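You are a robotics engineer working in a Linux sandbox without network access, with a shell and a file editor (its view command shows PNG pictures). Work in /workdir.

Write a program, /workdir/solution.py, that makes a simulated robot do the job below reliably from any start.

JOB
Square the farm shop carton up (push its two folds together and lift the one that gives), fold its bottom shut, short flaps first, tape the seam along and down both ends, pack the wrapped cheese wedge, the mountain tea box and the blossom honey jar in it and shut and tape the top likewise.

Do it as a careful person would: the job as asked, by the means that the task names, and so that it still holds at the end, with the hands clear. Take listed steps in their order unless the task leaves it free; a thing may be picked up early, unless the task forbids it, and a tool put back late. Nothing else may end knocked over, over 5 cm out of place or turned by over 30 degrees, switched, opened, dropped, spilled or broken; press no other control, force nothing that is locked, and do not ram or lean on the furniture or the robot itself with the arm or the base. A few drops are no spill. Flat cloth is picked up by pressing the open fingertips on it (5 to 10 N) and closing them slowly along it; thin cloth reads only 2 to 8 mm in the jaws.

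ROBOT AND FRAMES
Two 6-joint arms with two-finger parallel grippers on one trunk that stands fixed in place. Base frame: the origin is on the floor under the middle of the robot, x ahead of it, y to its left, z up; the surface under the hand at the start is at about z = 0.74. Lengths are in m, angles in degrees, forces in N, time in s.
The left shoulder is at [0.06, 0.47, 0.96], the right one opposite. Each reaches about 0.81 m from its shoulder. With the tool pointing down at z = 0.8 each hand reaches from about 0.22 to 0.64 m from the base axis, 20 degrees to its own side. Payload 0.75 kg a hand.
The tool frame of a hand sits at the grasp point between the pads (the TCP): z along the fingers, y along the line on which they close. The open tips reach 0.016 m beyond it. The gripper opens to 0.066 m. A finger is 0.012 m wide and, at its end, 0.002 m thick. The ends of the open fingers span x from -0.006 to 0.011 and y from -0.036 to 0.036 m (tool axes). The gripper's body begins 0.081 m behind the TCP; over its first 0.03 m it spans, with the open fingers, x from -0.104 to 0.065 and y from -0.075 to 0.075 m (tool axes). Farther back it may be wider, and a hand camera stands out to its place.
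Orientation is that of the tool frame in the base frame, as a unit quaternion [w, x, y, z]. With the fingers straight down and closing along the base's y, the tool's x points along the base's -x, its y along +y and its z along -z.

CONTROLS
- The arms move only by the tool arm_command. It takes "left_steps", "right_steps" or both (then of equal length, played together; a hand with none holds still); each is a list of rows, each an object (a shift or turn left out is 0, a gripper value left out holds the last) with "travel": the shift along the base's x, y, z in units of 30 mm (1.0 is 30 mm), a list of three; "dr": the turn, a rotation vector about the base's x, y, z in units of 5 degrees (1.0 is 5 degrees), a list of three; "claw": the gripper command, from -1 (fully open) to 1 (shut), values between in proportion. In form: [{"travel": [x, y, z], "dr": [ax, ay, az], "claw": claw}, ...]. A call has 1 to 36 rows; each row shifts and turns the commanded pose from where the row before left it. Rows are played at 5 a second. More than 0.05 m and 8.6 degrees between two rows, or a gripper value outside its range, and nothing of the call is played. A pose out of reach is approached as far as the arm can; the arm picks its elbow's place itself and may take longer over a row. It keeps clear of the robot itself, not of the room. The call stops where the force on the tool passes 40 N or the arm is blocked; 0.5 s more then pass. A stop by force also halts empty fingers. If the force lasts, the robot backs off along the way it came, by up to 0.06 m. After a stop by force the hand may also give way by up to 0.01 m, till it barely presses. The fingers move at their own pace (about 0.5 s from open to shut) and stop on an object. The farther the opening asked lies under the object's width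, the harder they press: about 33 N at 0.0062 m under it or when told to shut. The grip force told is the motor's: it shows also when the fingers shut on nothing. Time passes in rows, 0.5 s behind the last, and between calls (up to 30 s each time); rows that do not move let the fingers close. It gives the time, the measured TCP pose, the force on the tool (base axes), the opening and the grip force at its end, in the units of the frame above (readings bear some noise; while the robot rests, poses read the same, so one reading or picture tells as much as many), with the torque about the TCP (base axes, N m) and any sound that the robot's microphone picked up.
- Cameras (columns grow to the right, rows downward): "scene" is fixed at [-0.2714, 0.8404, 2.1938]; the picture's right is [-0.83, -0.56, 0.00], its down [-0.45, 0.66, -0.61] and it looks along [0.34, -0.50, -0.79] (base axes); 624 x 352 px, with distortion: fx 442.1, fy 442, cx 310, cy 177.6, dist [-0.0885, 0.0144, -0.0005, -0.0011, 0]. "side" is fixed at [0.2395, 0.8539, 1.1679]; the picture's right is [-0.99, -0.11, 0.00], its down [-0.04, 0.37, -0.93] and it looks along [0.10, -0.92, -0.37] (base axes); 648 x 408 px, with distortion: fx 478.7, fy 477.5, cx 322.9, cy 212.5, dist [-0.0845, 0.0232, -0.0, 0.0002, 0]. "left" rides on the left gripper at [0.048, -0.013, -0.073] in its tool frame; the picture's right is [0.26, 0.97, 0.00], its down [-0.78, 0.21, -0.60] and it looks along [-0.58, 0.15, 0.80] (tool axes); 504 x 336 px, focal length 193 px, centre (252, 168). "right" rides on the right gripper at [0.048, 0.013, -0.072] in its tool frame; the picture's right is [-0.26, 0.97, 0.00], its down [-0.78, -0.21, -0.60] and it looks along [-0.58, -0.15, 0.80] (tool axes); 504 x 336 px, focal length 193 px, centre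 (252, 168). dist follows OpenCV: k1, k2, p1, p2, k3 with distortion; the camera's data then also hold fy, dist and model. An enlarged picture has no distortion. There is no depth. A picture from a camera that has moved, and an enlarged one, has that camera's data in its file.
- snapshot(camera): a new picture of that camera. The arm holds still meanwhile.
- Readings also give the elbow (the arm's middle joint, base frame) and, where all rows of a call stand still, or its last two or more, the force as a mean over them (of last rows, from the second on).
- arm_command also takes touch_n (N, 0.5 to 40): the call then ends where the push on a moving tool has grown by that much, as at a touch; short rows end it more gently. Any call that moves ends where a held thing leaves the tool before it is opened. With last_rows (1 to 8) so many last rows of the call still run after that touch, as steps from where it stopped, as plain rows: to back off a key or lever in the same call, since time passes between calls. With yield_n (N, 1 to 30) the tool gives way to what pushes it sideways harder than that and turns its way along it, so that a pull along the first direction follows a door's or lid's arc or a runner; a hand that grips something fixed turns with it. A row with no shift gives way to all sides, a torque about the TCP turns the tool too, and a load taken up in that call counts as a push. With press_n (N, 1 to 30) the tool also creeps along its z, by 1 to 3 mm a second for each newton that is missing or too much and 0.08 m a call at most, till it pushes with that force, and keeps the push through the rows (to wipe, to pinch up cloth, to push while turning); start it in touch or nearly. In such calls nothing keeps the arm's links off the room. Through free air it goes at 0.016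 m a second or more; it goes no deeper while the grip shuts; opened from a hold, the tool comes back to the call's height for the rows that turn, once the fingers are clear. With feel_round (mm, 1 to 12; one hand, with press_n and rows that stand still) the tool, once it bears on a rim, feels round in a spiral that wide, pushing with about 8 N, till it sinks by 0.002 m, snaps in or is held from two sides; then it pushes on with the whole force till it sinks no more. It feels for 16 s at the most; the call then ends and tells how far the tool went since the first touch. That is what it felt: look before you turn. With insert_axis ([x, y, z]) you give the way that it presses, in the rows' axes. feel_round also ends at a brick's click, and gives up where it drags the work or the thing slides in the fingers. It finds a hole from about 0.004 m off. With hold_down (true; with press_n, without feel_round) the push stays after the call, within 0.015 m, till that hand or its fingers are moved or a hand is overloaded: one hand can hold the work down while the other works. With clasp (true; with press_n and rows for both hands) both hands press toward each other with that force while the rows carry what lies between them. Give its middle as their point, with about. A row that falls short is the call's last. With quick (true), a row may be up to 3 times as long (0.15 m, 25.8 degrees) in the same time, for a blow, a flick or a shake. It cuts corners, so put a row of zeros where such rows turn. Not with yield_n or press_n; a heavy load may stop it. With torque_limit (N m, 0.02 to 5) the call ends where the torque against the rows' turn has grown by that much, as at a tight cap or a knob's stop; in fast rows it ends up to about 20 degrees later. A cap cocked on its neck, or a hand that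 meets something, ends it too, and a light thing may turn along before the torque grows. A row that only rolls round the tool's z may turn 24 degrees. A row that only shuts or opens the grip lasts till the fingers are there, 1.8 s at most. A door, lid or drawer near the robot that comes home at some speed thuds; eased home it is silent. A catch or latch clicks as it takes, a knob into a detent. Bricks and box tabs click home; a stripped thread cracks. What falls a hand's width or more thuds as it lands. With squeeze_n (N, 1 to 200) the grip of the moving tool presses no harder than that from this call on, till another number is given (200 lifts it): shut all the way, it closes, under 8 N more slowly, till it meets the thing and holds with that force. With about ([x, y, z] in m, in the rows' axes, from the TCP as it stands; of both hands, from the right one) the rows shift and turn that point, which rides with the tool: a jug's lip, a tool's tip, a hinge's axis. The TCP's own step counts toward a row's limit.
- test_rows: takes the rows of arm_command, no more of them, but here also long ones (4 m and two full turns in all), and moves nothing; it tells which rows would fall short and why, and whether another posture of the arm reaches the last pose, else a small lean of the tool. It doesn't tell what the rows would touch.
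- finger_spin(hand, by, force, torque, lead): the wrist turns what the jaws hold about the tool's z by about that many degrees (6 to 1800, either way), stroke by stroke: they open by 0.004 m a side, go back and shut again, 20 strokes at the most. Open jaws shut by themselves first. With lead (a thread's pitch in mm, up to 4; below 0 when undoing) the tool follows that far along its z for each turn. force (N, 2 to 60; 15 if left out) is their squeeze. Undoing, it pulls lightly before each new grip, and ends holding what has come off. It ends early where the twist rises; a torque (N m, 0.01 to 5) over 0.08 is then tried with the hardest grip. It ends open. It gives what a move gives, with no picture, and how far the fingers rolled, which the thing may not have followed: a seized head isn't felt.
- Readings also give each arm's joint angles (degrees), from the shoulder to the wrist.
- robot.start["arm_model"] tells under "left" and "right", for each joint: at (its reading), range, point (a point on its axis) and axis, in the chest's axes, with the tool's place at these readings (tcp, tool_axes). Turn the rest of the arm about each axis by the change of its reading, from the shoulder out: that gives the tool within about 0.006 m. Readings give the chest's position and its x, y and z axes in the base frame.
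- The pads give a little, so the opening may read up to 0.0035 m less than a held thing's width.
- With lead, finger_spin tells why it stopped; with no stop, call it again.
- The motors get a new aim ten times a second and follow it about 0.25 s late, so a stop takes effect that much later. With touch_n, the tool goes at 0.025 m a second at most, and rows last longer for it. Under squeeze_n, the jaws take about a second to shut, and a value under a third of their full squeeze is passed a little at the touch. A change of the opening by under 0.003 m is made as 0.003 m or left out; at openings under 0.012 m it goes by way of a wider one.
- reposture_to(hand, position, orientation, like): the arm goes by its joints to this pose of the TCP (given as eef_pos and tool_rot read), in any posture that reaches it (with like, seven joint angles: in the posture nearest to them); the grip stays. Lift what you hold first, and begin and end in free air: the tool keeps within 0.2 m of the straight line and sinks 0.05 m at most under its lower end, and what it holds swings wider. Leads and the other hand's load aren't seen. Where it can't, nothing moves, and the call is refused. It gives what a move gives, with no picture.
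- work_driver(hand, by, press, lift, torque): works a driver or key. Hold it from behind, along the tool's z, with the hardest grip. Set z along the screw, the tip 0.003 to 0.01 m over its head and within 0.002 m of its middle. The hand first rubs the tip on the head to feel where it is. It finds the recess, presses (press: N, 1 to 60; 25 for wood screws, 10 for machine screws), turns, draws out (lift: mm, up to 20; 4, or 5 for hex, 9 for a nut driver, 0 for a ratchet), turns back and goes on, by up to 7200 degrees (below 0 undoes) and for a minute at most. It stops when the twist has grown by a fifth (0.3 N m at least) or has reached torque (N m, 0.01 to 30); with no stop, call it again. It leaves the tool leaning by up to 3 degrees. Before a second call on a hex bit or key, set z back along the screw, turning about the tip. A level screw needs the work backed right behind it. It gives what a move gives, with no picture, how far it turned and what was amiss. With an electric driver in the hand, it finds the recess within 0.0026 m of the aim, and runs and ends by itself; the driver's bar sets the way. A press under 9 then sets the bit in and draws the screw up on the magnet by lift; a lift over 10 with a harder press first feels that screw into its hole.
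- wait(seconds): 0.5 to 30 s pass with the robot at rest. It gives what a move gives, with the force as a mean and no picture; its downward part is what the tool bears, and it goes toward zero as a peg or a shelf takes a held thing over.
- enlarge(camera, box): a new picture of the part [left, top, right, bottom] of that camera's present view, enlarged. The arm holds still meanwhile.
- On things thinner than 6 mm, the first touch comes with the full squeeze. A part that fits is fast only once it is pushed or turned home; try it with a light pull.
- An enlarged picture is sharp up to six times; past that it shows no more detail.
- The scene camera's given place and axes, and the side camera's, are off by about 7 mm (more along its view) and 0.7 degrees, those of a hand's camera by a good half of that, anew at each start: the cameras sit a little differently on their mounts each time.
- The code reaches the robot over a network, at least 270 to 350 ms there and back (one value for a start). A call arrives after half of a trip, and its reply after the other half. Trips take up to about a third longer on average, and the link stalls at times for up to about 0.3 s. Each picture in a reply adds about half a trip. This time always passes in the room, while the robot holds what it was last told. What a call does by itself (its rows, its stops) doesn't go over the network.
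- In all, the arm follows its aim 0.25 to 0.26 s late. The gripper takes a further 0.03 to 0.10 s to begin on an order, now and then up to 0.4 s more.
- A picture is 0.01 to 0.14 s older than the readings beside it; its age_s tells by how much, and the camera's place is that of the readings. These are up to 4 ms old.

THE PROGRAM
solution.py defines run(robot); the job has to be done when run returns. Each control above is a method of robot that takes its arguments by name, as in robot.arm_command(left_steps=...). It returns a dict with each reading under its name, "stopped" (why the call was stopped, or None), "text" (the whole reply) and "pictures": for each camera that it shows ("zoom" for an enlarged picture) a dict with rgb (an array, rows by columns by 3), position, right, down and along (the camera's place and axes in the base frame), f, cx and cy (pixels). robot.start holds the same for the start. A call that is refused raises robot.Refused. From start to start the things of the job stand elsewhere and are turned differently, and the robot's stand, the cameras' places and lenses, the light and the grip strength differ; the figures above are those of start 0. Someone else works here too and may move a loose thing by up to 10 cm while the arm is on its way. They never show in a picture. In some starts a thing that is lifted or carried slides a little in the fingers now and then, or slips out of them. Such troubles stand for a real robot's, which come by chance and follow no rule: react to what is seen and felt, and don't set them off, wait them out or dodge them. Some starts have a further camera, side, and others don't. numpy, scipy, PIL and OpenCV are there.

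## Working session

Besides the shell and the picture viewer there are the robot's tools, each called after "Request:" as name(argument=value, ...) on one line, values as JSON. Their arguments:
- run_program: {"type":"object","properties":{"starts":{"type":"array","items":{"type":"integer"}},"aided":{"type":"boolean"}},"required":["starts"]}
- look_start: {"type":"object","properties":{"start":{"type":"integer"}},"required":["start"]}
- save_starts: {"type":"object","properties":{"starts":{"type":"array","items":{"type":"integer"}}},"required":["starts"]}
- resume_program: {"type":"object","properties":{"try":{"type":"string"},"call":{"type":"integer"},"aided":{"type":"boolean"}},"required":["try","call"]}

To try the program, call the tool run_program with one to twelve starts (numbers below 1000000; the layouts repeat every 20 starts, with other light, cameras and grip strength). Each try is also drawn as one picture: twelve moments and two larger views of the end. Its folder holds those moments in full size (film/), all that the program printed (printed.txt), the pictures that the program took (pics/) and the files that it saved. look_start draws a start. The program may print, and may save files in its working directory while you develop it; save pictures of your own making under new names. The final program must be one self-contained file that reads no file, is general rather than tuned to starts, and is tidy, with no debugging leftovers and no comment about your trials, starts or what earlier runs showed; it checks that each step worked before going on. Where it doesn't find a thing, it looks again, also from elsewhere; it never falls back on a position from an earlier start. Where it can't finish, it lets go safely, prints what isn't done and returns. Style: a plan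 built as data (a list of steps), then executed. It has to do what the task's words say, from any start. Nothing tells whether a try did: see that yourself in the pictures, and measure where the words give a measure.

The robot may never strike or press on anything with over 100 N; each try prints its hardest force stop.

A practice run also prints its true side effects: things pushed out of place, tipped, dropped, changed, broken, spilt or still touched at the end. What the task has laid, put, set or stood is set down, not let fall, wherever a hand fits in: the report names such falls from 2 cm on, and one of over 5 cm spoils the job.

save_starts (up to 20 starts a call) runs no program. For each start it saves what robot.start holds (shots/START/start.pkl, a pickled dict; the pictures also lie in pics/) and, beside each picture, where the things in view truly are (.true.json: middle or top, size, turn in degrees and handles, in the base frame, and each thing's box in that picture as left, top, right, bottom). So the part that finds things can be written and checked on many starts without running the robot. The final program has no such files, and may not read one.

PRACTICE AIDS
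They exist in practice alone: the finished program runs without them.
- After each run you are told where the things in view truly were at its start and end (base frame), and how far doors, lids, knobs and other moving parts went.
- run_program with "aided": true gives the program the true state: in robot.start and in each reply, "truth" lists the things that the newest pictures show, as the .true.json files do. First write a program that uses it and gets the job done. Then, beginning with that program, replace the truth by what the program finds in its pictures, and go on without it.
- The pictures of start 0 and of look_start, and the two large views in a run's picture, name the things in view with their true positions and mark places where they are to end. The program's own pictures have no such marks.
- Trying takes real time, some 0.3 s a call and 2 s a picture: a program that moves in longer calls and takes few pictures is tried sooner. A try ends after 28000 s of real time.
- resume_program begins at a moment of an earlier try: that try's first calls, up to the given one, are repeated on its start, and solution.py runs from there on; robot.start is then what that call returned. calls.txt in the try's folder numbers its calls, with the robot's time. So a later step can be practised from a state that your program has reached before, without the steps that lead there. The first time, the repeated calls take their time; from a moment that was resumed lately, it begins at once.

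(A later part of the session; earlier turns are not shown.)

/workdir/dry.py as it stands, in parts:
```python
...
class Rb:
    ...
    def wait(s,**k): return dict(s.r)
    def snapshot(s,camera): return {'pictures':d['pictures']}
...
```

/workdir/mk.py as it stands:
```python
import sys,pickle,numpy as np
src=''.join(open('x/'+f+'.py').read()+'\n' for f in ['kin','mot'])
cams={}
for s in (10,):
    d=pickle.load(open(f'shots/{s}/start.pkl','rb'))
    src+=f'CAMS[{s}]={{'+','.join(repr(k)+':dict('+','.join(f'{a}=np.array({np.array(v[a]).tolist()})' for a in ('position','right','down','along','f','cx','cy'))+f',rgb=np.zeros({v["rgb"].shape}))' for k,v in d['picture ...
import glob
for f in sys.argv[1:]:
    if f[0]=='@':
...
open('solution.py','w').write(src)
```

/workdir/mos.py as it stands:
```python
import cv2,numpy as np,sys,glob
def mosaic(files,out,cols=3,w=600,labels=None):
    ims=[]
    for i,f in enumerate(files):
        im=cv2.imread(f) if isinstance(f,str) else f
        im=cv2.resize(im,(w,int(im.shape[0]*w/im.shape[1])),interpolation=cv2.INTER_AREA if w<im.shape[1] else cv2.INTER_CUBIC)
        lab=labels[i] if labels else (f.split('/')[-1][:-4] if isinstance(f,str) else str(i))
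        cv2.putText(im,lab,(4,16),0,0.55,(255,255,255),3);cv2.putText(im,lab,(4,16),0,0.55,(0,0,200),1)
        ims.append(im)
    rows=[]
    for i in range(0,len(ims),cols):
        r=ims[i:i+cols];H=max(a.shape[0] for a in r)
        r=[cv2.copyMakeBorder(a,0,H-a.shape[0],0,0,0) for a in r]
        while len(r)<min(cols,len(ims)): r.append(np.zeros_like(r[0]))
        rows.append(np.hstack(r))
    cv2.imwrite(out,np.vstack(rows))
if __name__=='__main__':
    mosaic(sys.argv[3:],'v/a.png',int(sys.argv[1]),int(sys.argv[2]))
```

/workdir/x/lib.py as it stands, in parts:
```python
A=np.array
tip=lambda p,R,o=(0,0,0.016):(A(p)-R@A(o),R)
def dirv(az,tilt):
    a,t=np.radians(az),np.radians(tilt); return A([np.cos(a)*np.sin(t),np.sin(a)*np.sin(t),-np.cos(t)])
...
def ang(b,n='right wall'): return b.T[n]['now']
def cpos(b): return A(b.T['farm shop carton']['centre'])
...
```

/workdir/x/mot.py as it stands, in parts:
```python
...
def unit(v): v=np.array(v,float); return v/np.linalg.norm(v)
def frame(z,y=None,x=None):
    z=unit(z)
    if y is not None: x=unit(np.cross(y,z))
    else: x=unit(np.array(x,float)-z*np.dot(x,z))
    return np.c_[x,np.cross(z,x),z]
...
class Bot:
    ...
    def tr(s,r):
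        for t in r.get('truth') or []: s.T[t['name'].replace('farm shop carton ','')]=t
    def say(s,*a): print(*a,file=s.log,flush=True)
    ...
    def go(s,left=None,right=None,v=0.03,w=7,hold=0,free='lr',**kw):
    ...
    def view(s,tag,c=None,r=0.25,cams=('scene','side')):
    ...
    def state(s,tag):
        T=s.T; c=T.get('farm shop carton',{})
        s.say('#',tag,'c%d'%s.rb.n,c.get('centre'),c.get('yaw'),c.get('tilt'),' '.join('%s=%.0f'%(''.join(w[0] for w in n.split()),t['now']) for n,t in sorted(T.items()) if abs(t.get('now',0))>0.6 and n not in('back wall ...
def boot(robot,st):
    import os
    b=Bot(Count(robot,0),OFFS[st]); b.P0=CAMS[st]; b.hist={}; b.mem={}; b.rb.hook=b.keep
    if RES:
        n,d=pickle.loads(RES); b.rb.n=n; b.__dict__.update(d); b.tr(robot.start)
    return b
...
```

```bash
cd /workdir
cat >> x/lib.py <<'E'
def cfit(b):
    T={}
    for cam in('scene','side','left','right'):
        r=b.rb.snapshot(camera=cam); b.tr(r); T.update({t['name'].replace('farm shop carton ',''):t for t in r.get('truth') or []})
        if sum(k.endswith(('flap','wall')) for k in T)>=7 and any(k.endswith('wall') for k in T): break
    if not T: return b.mem.get('dry')
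    th=[180-t['now'] if k=='back wall' else t['now'] for k,t in T.items() if k.endswith('wall')][0]; a=np.radians(th)
    e=A([-np.cos(a),np.sin(a),0]); m=A([np.sin(a),np.cos(a),0]); Y=A([0,1,0]); X=A([1,0,0])
    W={'front':-.075*e-.0015*Y,'back':.075*e+.0015*Y,'left':.11*X+.0015*m,'right':-.11*X-.0015*m}; P=[];Q=[]
    for k,t in T.items():
        w=k.split()
        if w[0] not in W: continue
        if w[1]=='wall': P.append(W[w[0]]); Q.append(t['centre'])
        else: P.append(W[w[0]]+A([0,0,(.051 if w[0] in('front','back') else .047)*(1 if w[1]=='top' else -1)])); Q.append(t['pivot'])
    P=A(P);Q=A(Q); R=Ro.align_vectors(Q-Q.mean(0),P-P.mean(0))[0].as_matrix(); c=Q.mean(0)-R@P.mean(0)
    b.say('  CARTON c%d'%b.rb.n,c,'X',R[:,0].round(2),'Z',R[:,2].round(2),'th',th,' '.join('%s=%.0f'%(''.join(w[0] for w in n.split()),t['now']) for n,t in sorted(T.items()) if n.endswith('flap') and abs(t['now'])>0.6))
    return c,R,th
def touchpt(R,n):
    d=float(R[:,0]@n); return A([0.0025+0.0055*np.clip(d/0.1,-1,1),0,0.016])
def clasp_pose(c,R,pt,a,half,cl,pref):
    n=-R@A(a,float); y=R@A(cl,float); z=unit(A(pref,float)-y*(y@pref)); Rt=frame(z,y=y)
    return tip(c+R@(A(pt)+A(a,float)*half),Rt,touchpt(Rt,n))
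E
cat > x/e9.py <<'E'
def run(robot):
    b=boot(robot,10); b.view('s',cams=('scene',)); c=cpos(b); x0=c[0]; yl=c[1]+0.11; yr=yl-0.37
    RL=frame(dirv(-90,24),x=[0,-1,0]); ol=(0.008,0,0.016)
    RR=frame(dirv(90,12),y=[0,1,0]); o=(0.0025,-0.033,0.016)
    b.go(right=tip([x0,yr-0.02,0.80],RR,o),left=tip([x0,yl+0.006,0.86],frame(dirv(-90,10),x=[-1,0,0]),ol))
    b.go(left=[tip([x0,yl+0.006,0.82],RL,ol),tip([x0,yl+0.006,0.76],RL,ol)],right=tip([x0,yr-0.01,0.76],RR,o),hold=1)
    b.go(left=tip([x0,yl+0.006,0.75],RL,ol),right=tip([x0,yr-0.01,0.748],RR,o),v=0.005,hold=1)
    b.go(left=tip([x0,yl+0.006,0.7405],RL,ol),right=tip([x0,yr-0.01,0.748],RR,o),v=0.005,free='r')
    for d in (0.016,0.022,0.03,0.04):
        b.go(right=tip([x0,yr+d,0.748],RR,o),v=0.006,hold=1,free='')
        b.go(right=tip([x0,yr+d,0.77],RR,o),v=0.005,hold=1,free=''); b.view('l%d'%(d*1000),cams=('right',))
        if ang(b)>4: break
        b.go(right=tip([x0,yr+d,0.748],RR,o),v=0.005,hold=1,free='')
    else: return
    yh=cpos(b)[1]-0.11
    def at(a):
        r=np.radians(a); dy=np.interp(a,[10,30,60,90,130],[d-0.008,0.008,0.004,-0.003,-0.012]); dz=np.interp(a,[10,45],[0,-0.012])
        return tip([x0,yh-0.15*np.cos(r)+dy,0.743+0.15*np.sin(r)+dz],RR,o)
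    for seg in ((20,30,40),(50,60),(70,80)): b.go(right=[at(a) for a in seg],v=0.01,free=''); b.state('')
    b.go(left=[tip([x0,yl+0.012,0.755],RL,ol),tip([x0,yl+0.14,0.82],RL,ol)],free=''); b.view('80',[x0,0,0.82],cams=('scene','side'))
    for seg in ((90,100),(110,120),(125,130)): b.go(right=[at(a) for a in seg],v=0.01,hold=1,free=''); b.state('')
    b.view('130',[x0,0,0.82],cams=('scene','side'))
    for seg in ((120,110),(100,90)): b.go(right=[at(a) for a in seg],v=0.01,hold=1,free=''); b.state('')
    p,R=at(90); b.go(right=(p+[0,-0.01,0.012],R),v=0.005,hold=2,free=''); b.state('')
    b.go(right=(p+[0,-0.04,0.06],R),v=0.005,hold=2,free=''); b.view('free',[x0,0,0.82],cams=('scene','side'))
    b.r=b.rb.wait(seconds=10); cfit(b)
E
python3 mk.py lib e9; python3 dry.py 2>&1 | tail -3
```

```text
 c18 r [ 0.384 -0.314  0.773] [ 21  22 123  17  34   0]
 c19 r [ 0.386 -0.313  0.802] [ 21  18 122  15  38   2]
 c21 r [ 0.381 -0.315  0.772] [ 21  22 123  18  34  -1]
```

Request:
resume_program(try="runs/011_start10", call=29, aided=true)

```text
start 10: the program ran to its end; ended at 98 s after 21 calls; force stops 0; side effects: parcel is still touched; parcel right is still touched; parcel back is still touched; parcel left is still touched; picture: runs/020_start10/film.png
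truly, at the start (base frame, m): farm shop carton middle [0.375, -0.125, 0.742], turned -90.0 degrees; wrapped cheese wedge middle [0.377, 0.276, 0.76], turned -153.0 degrees; farm shop carton inside top [0.33, -0.125, 0.818], turned -90.0 degrees; mountain tea box middle [0.527, 0.107, 0.76], turned -171.0 degrees; blossom honey jar middle [0.384, 0.109, 0.771], turned -175.0 degrees; farm shop carton left bottom flap middle [0.29, -0.09, 0.748], turned to 0.0 degrees (shut 90.0, open 0.0); farm shop carton left wall middle [0.375, -0.09, 0.748], turned to 2.0 degrees (shut 90.0, open 0.0); farm shop carton front bottom flap middle [0.286, -0.125, 0.742], turned to 0.0 degrees (shut 90.0, open 0.0); farm shop carton left top flap middle [0.46, -0.09, 0.748], turned to 0.0 degrees (shut 90.0, open 0.0); farm shop carton front top flap middle [0.464, -0.125, 0.742], turned to 0.0 degrees (shut 90.0, open 0.0); farm shop carton back bottom flap middle [0.286, -0.275, 0.751], turned to 0.0 degrees (shut 90.0, open 0.0); farm shop carton back wall middle [0.375, -0.275, 0.751], turned to 178.0 degrees (shut 90.0, open 0.0); farm shop carton right bottom flap middle [0.29, -0.31, 0.744], turned to -0.0 degrees (shut 90.0, open 0.0); farm shop carton right wall middle [0.375, -0.31, 0.744], turned to 2.0 degrees (shut 90.0, open 0.0); farm shop carton back top flap middle [0.464, -0.275, 0.751], turned to 0.0 degrees (shut 90.0, open 0.0); farm shop carton right top flap middle [0.46, -0.31, 0.744], turned to -0.0 degrees (shut 90.0, open 0.0)
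truly, at the end (base frame, m): farm shop carton middle [0.381, -0.002, 0.742], turned -89.0 degrees; wrapped cheese wedge middle [0.441, 0.368, 0.76], turned 180.0 degrees; farm shop carton inside top [0.337, -0.004, 0.819], turned -89.0 degrees; mountain tea box middle [0.58, 0.296, 0.76], turned -171.0 degrees; blossom honey jar middle [0.3, 0.38, 0.771], turned -145.0 degrees; farm shop carton right wall middle [0.386, -0.187, 0.744], turned to 2.0 degrees (shut 90.0, open 0.0); farm shop carton back wall middle [0.385, -0.152, 0.751], turned to 178.0 degrees (shut 90.0, open 0.0); farm shop carton left wall middle [0.38, 0.033, 0.749], turned to 2.0 degrees (shut 90.0, open 0.0); farm shop carton right bottom flap middle [0.301, -0.189, 0.744], turned to -0.0 degrees (shut 90.0, open 0.0); farm shop carton right top flap middle [0.471, -0.185, 0.744], turned to -0.0 degrees (shut 90.0, open 0.0); farm shop carton left top flap middle [0.465, 0.035, 0.749], turned to 0.0 degrees (shut 90.0, open 0.0); farm shop carton back bottom flap middle [0.296, -0.154, 0.751], turned to 0.0 degrees (shut 90.0, open 0.0); farm shop carton back top flap middle [0.474, -0.15, 0.751], turned to 0.0 degrees (shut 90.0, open 0.0); farm shop carton left bottom flap middle [0.295, 0.031, 0.749], turned to 0.0 degrees (shut 90.0, open 0.0); farm shop carton front top flap middle [0.47, 0.0, 0.743], turned to 0.1 degrees (shut 90.0, open 0.0); farm shop carton front bottom flap middle [0.292, -0.004, 0.742], turned to 0.0 degrees (shut 90.0, open 0.0)
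truly, parts that move: farm shop carton left bottom flap turns from 90 (shut) to 0 (open) degrees: 0 at the start, 0 to 0 on the way, 0 at the end; farm shop carton left wall turns from 90 (shut) to 0 (open) degrees: 2 at the start, 2 to 9 on the way, 2 at the end; farm shop carton front bottom flap turns from 90 (shut) to 0 (open) degrees: 0 at the start, 0 to 0 on the way, 0 at the end; farm shop carton left top flap turns from 90 (shut) to 0 (open) degrees: 0 at the start, 0 to 0 on the way, 0 at the end; farm shop carton front top flap turns from 90 (shut) to 0 (open) degrees: 0 at the start, 0 to 0.1 on the way, 0.1 at the end; farm shop carton back bottom flap turns from 90 (shut) to 0 (open) degrees: 0 at the start, 0 to 0 on the way, 0 at the end; farm shop carton back wall turns from 90 (shut) to 0 (open) degrees: 178 at the start, 171 to 178 on the way, 178 at the end; farm shop carton right bottom flap turns from 90 (shut) to 0 (open) degrees: -0 at the start, -0 to -0 on the way, -0 at the end
```

```bash
cd /workdir; cut -c1-150 runs/020_start10/log.txt | sed 's/ w 0.*q .*//' | tail -50; python3 mos.py 3 500 runs/020_start10/v*_{80,130,free}*.png
```

```text
# s c1 [0.376, -0.013, 0.742] -90.0 0 rw=2
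 c2 l [0.384 0.104 0.875] e [-0.2 -1.7 -0.9] [0.2 0.2 0.3] F [-8.  8.  1.]
 c2 r [ 0.378 -0.263  0.825] e [-0.6  0.8  3. ] [0.2 0.5 0.3] F [ 0. -0. -6.]
 c3 l [0.377 0.12  0.77 ] e [ 0.7  2.8 -1.5] [0.2 0.3 0.3] F [ 2. -2.  4.]
 c3 r [ 0.38  -0.253  0.784] e [1.1 0.7 1.2] [ 0.3 -0.1 -0.3] F [-3. -3.  3.]
 c4 l [0.376 0.121 0.758] e [-0.4  4.6 -3.8] [0.8 0.5 0.3] F [-4.  4.  4.]
 c4 r [ 0.38  -0.253  0.773] e [1.9 1.1 2.9] [ 0.2 -0.3  0.1] F [ 2. -0.  4.]
 c5 l [0.377 0.118 0.756] e [0.7 1.6 3.9] [-0.1 -0.2 -0.4] F [-9. 11. 16.]
 c5 r [ 0.38  -0.253  0.773] e [1.5 1.2 2.3] [ 0.3 -0.4 -0. ] F [2. 2. 4.]
 c6 r [ 0.377 -0.235  0.769] e [-1.9 -6.8 -1.3] [-0.6  0.7 -0.3] F [-5. -9.  0.]
 c7 r [ 0.375 -0.235  0.788] e [-3.2 -6.6 -4.4] [-0.6  0.9 -0.2] F [ 0. -3. -8.]
# l16 c8 [0.375, -0.008, 0.748] -90.0 3 rw=2
 c9 r [ 0.379 -0.235  0.769] e [ 0.9 -6.6 -1.7] [-0.5  0.1 -0.3] F [-3. -7.  5.]
 c10 r [ 0.38  -0.234  0.768] e [  1.5 -12.4  -2.4] [-0.7  0.7 -1.1] F [ -8. -12.   6.]
 c11 r [ 0.379 -0.234  0.788] e [  0.4 -11.5  -4.4] [-0.9  0.9 -0.7] F [-0. -5. -7.]
# l22 c12 [0.377, -0.007, 0.748] -89.0 3 rw=2
 c13 r [ 0.382 -0.233  0.768] e [  3.6 -11.   -2.3] [-0.6  0.3 -0.9] F [ 2. -5.  4.]
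 c14 r [ 0.383 -0.233  0.767] e [  4.6 -18.9  -3.1] [-0.9  0.8 -1.7] F [ -8. -15.   8.]
 c15 r [ 0.38  -0.232  0.786] e [  1.6 -17.9  -6.6] [-1.1  1.1 -0.6] F [ 1. -9. -8.]
# l30 c16 [0.377, -0.006, 0.748] -89.0 2 rw=2
 c17 r [ 0.382 -0.232  0.767] e [  3.9 -18.2  -3.1] [-1.1  0.7 -1. ] F [ -1. -12.   8.]
 c18 r [ 0.385 -0.231  0.766] e [  6.7 -26.8  -4.3] [-1.3  1.1 -1.9] F [ -6. -18.  10.]
 c19 r [ 0.386 -0.229  0.785] e [  7.5 -24.8  -7.8] [-1.4  1.1 -1.4] F [  3. -12.  -7.]
# l40 c20 [0.38, -0.004, 0.742] -89.0 0 rw=2
 c21 r [ 0.387 -0.229  0.767] e [  8.4 -25.3  -4. ] [-1.5  0.5 -1.5] F [  0. -13.   8.][ WARN:0@0.014] global loadsave.cpp:275 findDecoder imread_('runs/020_start10/v*_80*.png'): can't open/read file: check file path/integrity
Traceback (most recent call last):
  File "/workdir/mos.py", line 18, in <module>
    mosaic(sys.argv[3:],'v/a.png',int(sys.argv[1]),int(sys.argv[2]))
    ~~~~~~^^^^^^^^^^^^^^^^^^^^^^^^^^^^^^^^^^^^^^^^^^^^^^^^^^^^^^^^^^
  File "/workdir/mos.py", line 6, in mosaic
    im=cv2.resize(im,(w,int(im.shape[0]*w/im.shape[1])),interpolation=cv2.INTER_AREA if w<im.shape[1] else cv2.INTER_CUBIC)
                            ^^^^^^^^
AttributeError: 'NoneType' object has no attribute 'shape'
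```

```bash
cd /workdir; ls; ls runs x
```

```text
cal1.py
cal2.py
dev.py
dry.py
grid.py
mk.py
mos.py
pics
plot.py
runs
shots
solution.py
start0
v
x
runs:
002_start4
003_start0
004_start10
004_start19
004_start7
005_start10
006_start10
007_start10
008_start10
008_start2
009_start1
010_start10
011_start10
012_start10
013_start10
014_start10
015_start10
016_start10
017_start10
018_start10
019_start10
020_start10

x:
e1.py
e2.py
e3.py
e4.py
e5.py
e6.py
e7.py
e8.py
e9.py
kin.py
lib.py
mot.py
```

```bash
cd /workdir; cat x/kin.py x/mot.py x/lib.py mk.py
```

```text
import numpy as np, cv2, json, pickle
from scipy.spatial.transform import Rotation as Ro
def q2R(q): return Ro.from_quat([q[1],q[2],q[3],q[0]]).as_matrix()
def R2q(R):
    q=Ro.from_matrix(R).as_quat(); return [q[3],q[0],q[1],q[2]]
def rv(v): return Ro.from_rotvec(np.radians(v)).as_matrix()
def logR(R): return np.degrees(Ro.from_matrix(R).as_rotvec())
def Rx(a):
    a=np.radians(a);c,s=np.cos(a),np.sin(a); return np.array([[1,0,0],[0,c,-s],[0,s,c]])
def Ry(a):
    a=np.radians(a);c,s=np.cos(a),np.sin(a); return np.array([[c,0,s],[0,1,0],[-s,0,c]])
def Rz(a):
    a=np.radians(a);c,s=np.cos(a),np.sin(a); return np.array([[c,-s,0],[s,c,0],[0,0,1]])
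DOWN=np.diag([-1.,1,-1])
SH={'left':np.array([0.06,0.47,0.96]),'right':np.array([0.06,-0.47,0.96])}
SG={'left':np.array([-1,1,1,-1,1,-1.]),'right':np.ones(6)}
RT=Ry(90)
UP=np.array([0.0596,0,0.3]); FORE=0.3; HAND=0.1997
LIM=np.array([[-175,175],[-104,70],[2,178],[-175,175],[-105,126],[-175,175]],float)
def joints(r,h): return np.delete(np.array(r[h+'_joint angles'],float),2)*SG[h]
def fk(h,q,full=False):
    A=Rz(q[0]); B=A@Ry(q[1]); e=SH[h]+B@UP; C=B@Ry(q[2]-90); w=e+C[:,0]*FORE
    D=C@Rx(q[3]); E=D@Ry(q[4]); F=E@Rx(q[5]); p=w+E[:,0]*HAND
    if full: return p,F@RT,np.array([SH[h],SH[h],e,w,w,w]),np.array([[0,0,1],A[:,1],A[:,1],C[:,0],D[:,1],E[:,0]])
    return p,F@RT
def ik(h,p,R,near=None):
    w=p-R[:,2]*HAND-SH[h]; q1=np.degrees(np.arctan2(w[1],w[0])); r=np.hypot(w[0],w[1]); d=np.linalg.norm(w); a=np.linalg.norm(UP)
    c=(a*a+d*d-FORE**2)/(2*a*d)
    if c>1: return None
    lean=np.degrees(np.arctan2(r,w[2])-np.arccos(c)); q2=lean-np.degrees(np.arctan2(UP[0],UP[2]))
    f=np.array([r,w[2]])-a*np.array([np.sin(np.radians(lean)),np.cos(np.radians(lean))])
    pitch=np.degrees(np.arctan2(-f[1],f[0])); q3=pitch+90-q2
    M=(Rz(q1)@Ry(pitch)).T@R@RT.T
    q5=np.degrees(np.arccos(np.clip(M[0,0],-1,1))); q4=np.degrees(np.arctan2(M[1,0],-M[2,0])); q6=np.degrees(np.arctan2(M[0,1],M[0,2]))
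    wrap=lambda x:(x+180)%360-180
    s=[np.array([q1,q2,q3,q4,q5,q6]),np.array([q1,q2,q3,wrap(q4+180),-q5,wrap(q6+180)])]
    if near is None: return s[0]
    return min(s,key=lambda x:np.abs(x-near).sum())
np.set_printoptions(precision=3,suppress=True,linewidth=170)
OFFS={10:{'right':[-1.03,0.13,0.16,4.26,-1.82,1.83],'left':[-0.51,0.06,0.13,2.01,0.2,-0.15]}}
def unit(v): v=np.array(v,float); return v/np.linalg.norm(v)
def frame(z,y=None,x=None):
    z=unit(z)
    if y is not None: x=unit(np.cross(y,z))
    else: x=unit(np.array(x,float)-z*np.dot(x,z))
    return np.c_[x,np.cross(z,x),z]
def claw(w): return float(np.clip(1-2*w/0.066,-1,1))
FRIC=np.array([0.16,0.56,0.48,0.19,0.24,0.18]); SAG=np.array([0,0.09,0.07,0.5,0.4,1.0])
def grav(h,q,load=None):
    p,R,O,A=fk(h,q,True); e=O[2];w=O[3]
    ms=[(0.8,O[0]+(e-O[0])*0.7,2),(0.32,e+(w-e)*0.35,3),(0.41,e+(w-e)*0.8,4),(0.12,w+R[:,2]*0.04,5),(0.6,w+R[:,2]*0.11-R[:,0]*0.02,6)]
    if load is not None: ms.append((load[0],p+R@load[1],6))
    return np.array([sum(A[j]@np.cross(c-O[j],[0,0,-9.81*m]) for m,c,k in ms if k>j) for j in range(6)])
class Count:
    def __init__(s,rb,n): s.rb=rb; s.n=n; s.start=rb.start; s.Refused=rb.Refused; s.hook=None
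    def __getattr__(s,k):
        def f(**kw):
            if s.hook: s.hook()
            s.n+=1; return getattr(s.rb,k)(**kw)
        return f
RES=None
class Bot:
    def keep(s):
        s.hist[s.rb.n]=dict(cmd=dict(s.cmd),aim=dict(s.aim),lean=dict(s.lean),T=dict(s.T),mem=dict(s.mem)); pickle.dump(s.hist,open('state.pkl','wb'))
    def __init__(s,robot,off):
        s.rb=robot; s.r=robot.start; s.off={h:np.array(v,float) for h,v in off.items()}
        s.cmd={h:s.read(h) for h in SH}; s.log=open('log.txt','w'); s.n=0; s.T={}; s.tr(s.r)
        s.aim={h:s.q(h)+s.off[h] for h in SH}; s.lean={h:np.zeros(6) for h in SH}; s.load={h:None for h in SH}; s.verbose=True
        for h in SH: s.cmd[h]=fk(h,s.q(h)-SAG*grav(h,s.q(h)))
    def tr(s,r):
        for t in r.get('truth') or []: s.T[t['name'].replace('farm shop carton ','')]=t
    def say(s,*a): print(*a,file=s.log,flush=True)
    def read(s,h): return np.array(s.r[h+'_eef_pos']),q2R(s.r[h+'_tool_rot'])
    def q(s,h):
        q=joints(s.r,h); k=ik(h,*s.read(h),q); return k if k is not None and np.abs(k-q).max()<0.3 else q
    def pose(s,h): return fk(h,s.q(h)+s.off[h])
    def goal(s,h): return fk(h,s.aim[h])
    def F(s,h): return np.array(s.r[h+'_wrist_force'])
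    def go(s,left=None,right=None,v=0.03,w=7,hold=0,free='lr',**kw):
        P={h:(p if isinstance(p,list) else [p]) for h,p in (('left',left),('right',right)) if p is not None}
        n=max(len(p) for p in P.values()); rows={h:[] for h in P}; cur={h:s.goal(h) for h in P}; c={h:(s.cmd[h],s.aim[h],s.lean[h]) for h in P}; cs={h:[] for h in P}
        for i in range(n):
            W={h:P[h][min(i,len(P[h])-1)] for h in P}
            m=max(1,*[int(np.ceil(max(np.linalg.norm(W[h][0]-cur[h][0])/v,np.linalg.norm(logR(W[h][1]@cur[h][1].T))/w)-1e-6)) for h in P])
            for h in P:
                p0,R0=cur[h]; p1,R1=np.array(W[h][0],float),W[h][1]; d=logR(R1@R0.T)
                for k in range(1,m+1):
                    cm,q0,ln=c[h]
                    q=ik(h,p0+(p1-p0)*k/m,rv(d*k/m)@R0,q0)
                    if q is None: raise RuntimeError(f'{h} out of reach {p1}')
                    if (q<LIM[:,0]).any() or (q>LIM[:,1]).any(): s.say('LIMIT',h,q)
                    ln=np.clip(ln+(q-q0)/0.3,-1,1)
                    pr,Rr=fk(h,q-s.off[h]+FRIC*ln-SAG*grav(h,q,s.load[h])); dp=pr-cm[0]; dr=logR(Rr@cm[1].T)
                    dp*=min(1,0.049/(np.linalg.norm(dp)+1e-9)); dr*=min(1,8.5/(np.linalg.norm(dr)+1e-9))
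                    row={'travel':list(dp/0.03),'dr':list(dr/5)}
                    if len(W[h])>2 and k==1: row['claw']=claw(W[h][2])
                    rows[h].append(row); c[h]=((cm[0]+dp,rv(dr)@cm[1]),q,ln); cs[h].append(c[h])
                cur[h]=(p1,R1)
        for h in P: rows[h]+=[{}]*hold; cs[h]+=[cs[h][-1]]*hold
        N=len(rows[h])
        for i in range(0,N,36):
            s.r=s.rb.arm_command(**{h+'_steps':rows[h][i:i+36] for h in P},**kw); s.tr(s.r)
            for h in P: s.cmd[h],s.aim[h],s.lean[h]=(s.read(h),s.q(h)+s.off[h],np.zeros(6)) if s.r['stopped'] else cs[h][min(i+35,N-1)]
            if s.r['stopped']: s.say('STOP',s.r['stopped'][:90]); break
        for h in P:
            p,R=s.pose(h); e=p-cur[h][0]; er=logR(R@cur[h][1].T)
            if s.verbose: s.say(' c%d'%s.rb.n,h[0],p,'e',(e*1000).round(1),er.round(1),'F',s.F(h).round(0),'w',s.r[h+'_grip_width'],'q',s.q(h).round(0).astype(int))
            if h[0] in free and not s.r['stopped'] and np.linalg.norm(e)<0.015: s.cmd[h]=(s.cmd[h][0]+0.5*e,rv(0.5*er)@s.cmd[h][1])
        return s.r['stopped']
    def grip(s,h,wd,**kw):
        s.r=s.rb.arm_command(**{h+'_steps':[{'claw':claw(wd)},{},{}]},**kw); s.tr(s.r); s.say(' grip',h,s.r[h+'_grip_width'],s.r[h+'_finger_force'],s.r['stopped'])
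    def view(s,tag,c=None,r=0.25,cams=('scene','side')):
        for cam in cams:
            pic=s.P0[cam] if cam in ('scene','side') else None
            if c is None or pic is None: rr=s.rb.snapshot(camera=cam); im=rr['pictures'][cam]
            else:
                X=np.array([pic['right'],pic['down'],pic['along']])@(np.array(c)-pic['position']); u,v=pic['f']*X[:2]/X[2]+[pic['cx'],pic['cy']]; d=pic['f']*r/X[2]; H,W=pic['rgb'].shape[:2]
                rr=s.rb.enlarge(camera=cam,box=[int(max(u-d,0)),int(max(v-d*0.6,0)),int(min(u+d,W)),int(min(v+d*0.6,H))]); im=rr['pictures']['zoom']
            s.tr(rr); cv2.imwrite('v%02d_%s_%s.png'%(s.n,tag,cam),im['rgb'][:,:,::-1])
        s.n+=1; s.state(tag)
    def state(s,tag):
        T=s.T; c=T.get('farm shop carton',{})
        s.say('#',tag,'c%d'%s.rb.n,c.get('centre'),c.get('yaw'),c.get('tilt'),' '.join('%s=%.0f'%(''.join(w[0] for w in n.split()),t['now']) for n,t in sorted(T.items()) if abs(t.get('now',0))>0.6 and n not in('back wall','left wall')))
def boot(robot,st):
    import os
    b=Bot(Count(robot,0),OFFS[st]); b.P0=CAMS[st]; b.hist={}; b.mem={}; b.rb.hook=b.keep
    if RES:
        n,d=pickle.loads(RES); b.rb.n=n; b.__dict__.update(d); b.tr(robot.start)
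    return b
CAMS={}
A=np.array
tip=lambda p,R,o=(0,0,0.016):(A(p)-R@A(o),R)
def dirv(az,tilt):
    a,t=np.radians(az),np.radians(tilt); return A([np.cos(a)*np.sin(t),np.sin(a)*np.sin(t),-np.cos(t)])
def carry(b,h,p,yaw,q,yaw2,z,zs=0.88):
    R=Rz(yaw)@DOWN; R2=Rz(yaw2)@DOWN
    b.go(**{h:[([*p,zs],R,0.066),([*p,z+0.04],R)]},hold=2); b.go(**{h:([*p,z],R)},v=0.012,hold=1); b.grip(h,0.0,squeeze_n=15); b.grip(h,0.0)
    b.go(**{h:[([*p,zs],R),([*q,zs],R2),([*q,z+0.02],R2)]}); b.go(**{h:([*q,z+0.001],R2)},v=0.008); b.grip(h,0.066,squeeze_n=200); b.go(**{h:([*q,zs],R2)})
def ang(b,n='right wall'): return b.T[n]['now']
def cpos(b): return A(b.T['farm shop carton']['centre'])
from scipy.optimize import least_squares
ROLLER=A([0.142,-0.052,0])
def gunpose(b,R0):
    g=b.T['red tape gun']; c=A(g['centre']); hv=A(g['handles'][0])-c
    def f(w):
        R=rv(w)@R0; a=np.radians(g['yaw'])
        return [*((R@[-0.0934,-0.017,0]-hv)/0.0007),(np.degrees(np.arccos(np.clip(R[2,2],-1,1)))-g['tilt'])/0.4,(R[0,0]*np.sin(a)-R[1,0]*np.cos(a))/0.008,*(w/50)]
    return c,rv(least_squares(f,np.zeros(3)).x)@R0
def inhand(b,h='right'):
    b.tr(b.rb.snapshot(camera=h)); p,R=b.pose(h)
    if not hasattr(b.rb.rb,'enlarge') or b.rb.rb.Refused is ValueError: b.mem['r']=b.mem['G']@(ROLLER-[-0.045,-0.0175,-0.01]); return
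    c,G=gunpose(b,R@b.mem['G']); b.mem['G']=R.T@G; b.mem['r']=R.T@(c+G@ROLLER-p)
    b.say('   gun c%d'%b.rb.n,'roller',c+G@ROLLER,'grip',G.T@(p-c),'rel',logR(b.mem['G']@b.mem['G0'].T).round(0),'M',b.r[h+'_moment'],'w',b.r[h+'_grip_width'],[k for k in b.T if 'tape' in k and 'gun' not in k])
    return c,G
def gunR(t,psi):
    t=unit(t); n=A([0,0,1.]); a=np.radians(psi); X=-(np.cos(a)*t+np.sin(a)*n); Z=np.cross(n,t); return np.c_[X,np.cross(Z,X),Z]
def gunat(b,p,t,psi):
    R=gunR(t,psi)@b.mem['G'].T; return A(p)-R@b.mem['r'],R
def cfit(b):
    T={}
    for cam in('scene','side','left','right'):
        r=b.rb.snapshot(camera=cam); b.tr(r); T.update({t['name'].replace('farm shop carton ',''):t for t in r.get('truth') or []})
        if sum(k.endswith(('flap','wall')) for k in T)>=7 and any(k.endswith('wall') for k in T): break
    if not T: return b.mem.get('dry')
    th=[180-t['now'] if k=='back wall' else t['now'] for k,t in T.items() if k.endswith('wall')][0]; a=np.radians(th)
    e=A([-np.cos(a),np.sin(a),0]); m=A([np.sin(a),np.cos(a),0]); Y=A([0,1,0]); X=A([1,0,0])
    W={'front':-.075*e-.0015*Y,'back':.075*e+.0015*Y,'left':.11*X+.0015*m,'right':-.11*X-.0015*m}; P=[];Q=[]
    for k,t in T.items():
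        w=k.split()
        if w[0] not in W: continue
        if w[1]=='wall': P.append(W[w[0]]); Q.append(t['centre'])
        else: P.append(W[w[0]]+A([0,0,(.051 if w[0] in('front','back') else .047)*(1 if w[1]=='top' else -1)])); Q.append(t['pivot'])
    P=A(P);Q=A(Q); R=Ro.align_vectors(Q-Q.mean(0),P-P.mean(0))[0].as_matrix(); c=Q.mean(0)-R@P.mean(0)
    b.say('  CARTON c%d'%b.rb.n,c,'X',R[:,0].round(2),'Z',R[:,2].round(2),'th',th,' '.join('%s=%.0f'%(''.join(w[0] for w in n.split()),t['now']) for n,t in sorted(T.items()) if n.endswith('flap') and abs(t['now'])>0.6))
    return c,R,th
def touchpt(R,n):
    d=float(R[:,0]@n); return A([0.0025+0.0055*np.clip(d/0.1,-1,1),0,0.016])
def clasp_pose(c,R,pt,a,half,cl,pref):
    n=-R@A(a,float); y=R@A(cl,float); z=unit(A(pref,float)-y*(y@pref)); Rt=frame(z,y=y)
    return tip(c+R@(A(pt)+A(a,float)*half),Rt,touchpt(Rt,n))
import sys,pickle,numpy as np
src=''.join(open('x/'+f+'.py').read()+'\n' for f in ['kin','mot'])
cams={}
for s in (10,):
    d=pickle.load(open(f'shots/{s}/start.pkl','rb'))
    src+=f'CAMS[{s}]={{'+','.join(repr(k)+':dict('+','.join(f'{a}=np.array({np.array(v[a]).tolist()})' for a in ('position','right','down','along','f','cx','cy'))+f',rgb=np.zeros({v["rgb"].shape}))' for k,v in d['pictures'].items() if k in('scene','side'))+'}\n'
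import glob
for f in sys.argv[1:]:
    if f[0]=='@':
        r,n=f[1:].split(':'); h=pickle.load(open(glob.glob(f'runs/{int(r):03d}_*/state.pkl')[0],'rb')); n=int(n); src+='RES=%r\n'%pickle.dumps((n,h[n if n in h else max(h)]))
    else: src+=open('x/'+f+'.py').read()+'\n'
open('solution.py','w').write(src)
```

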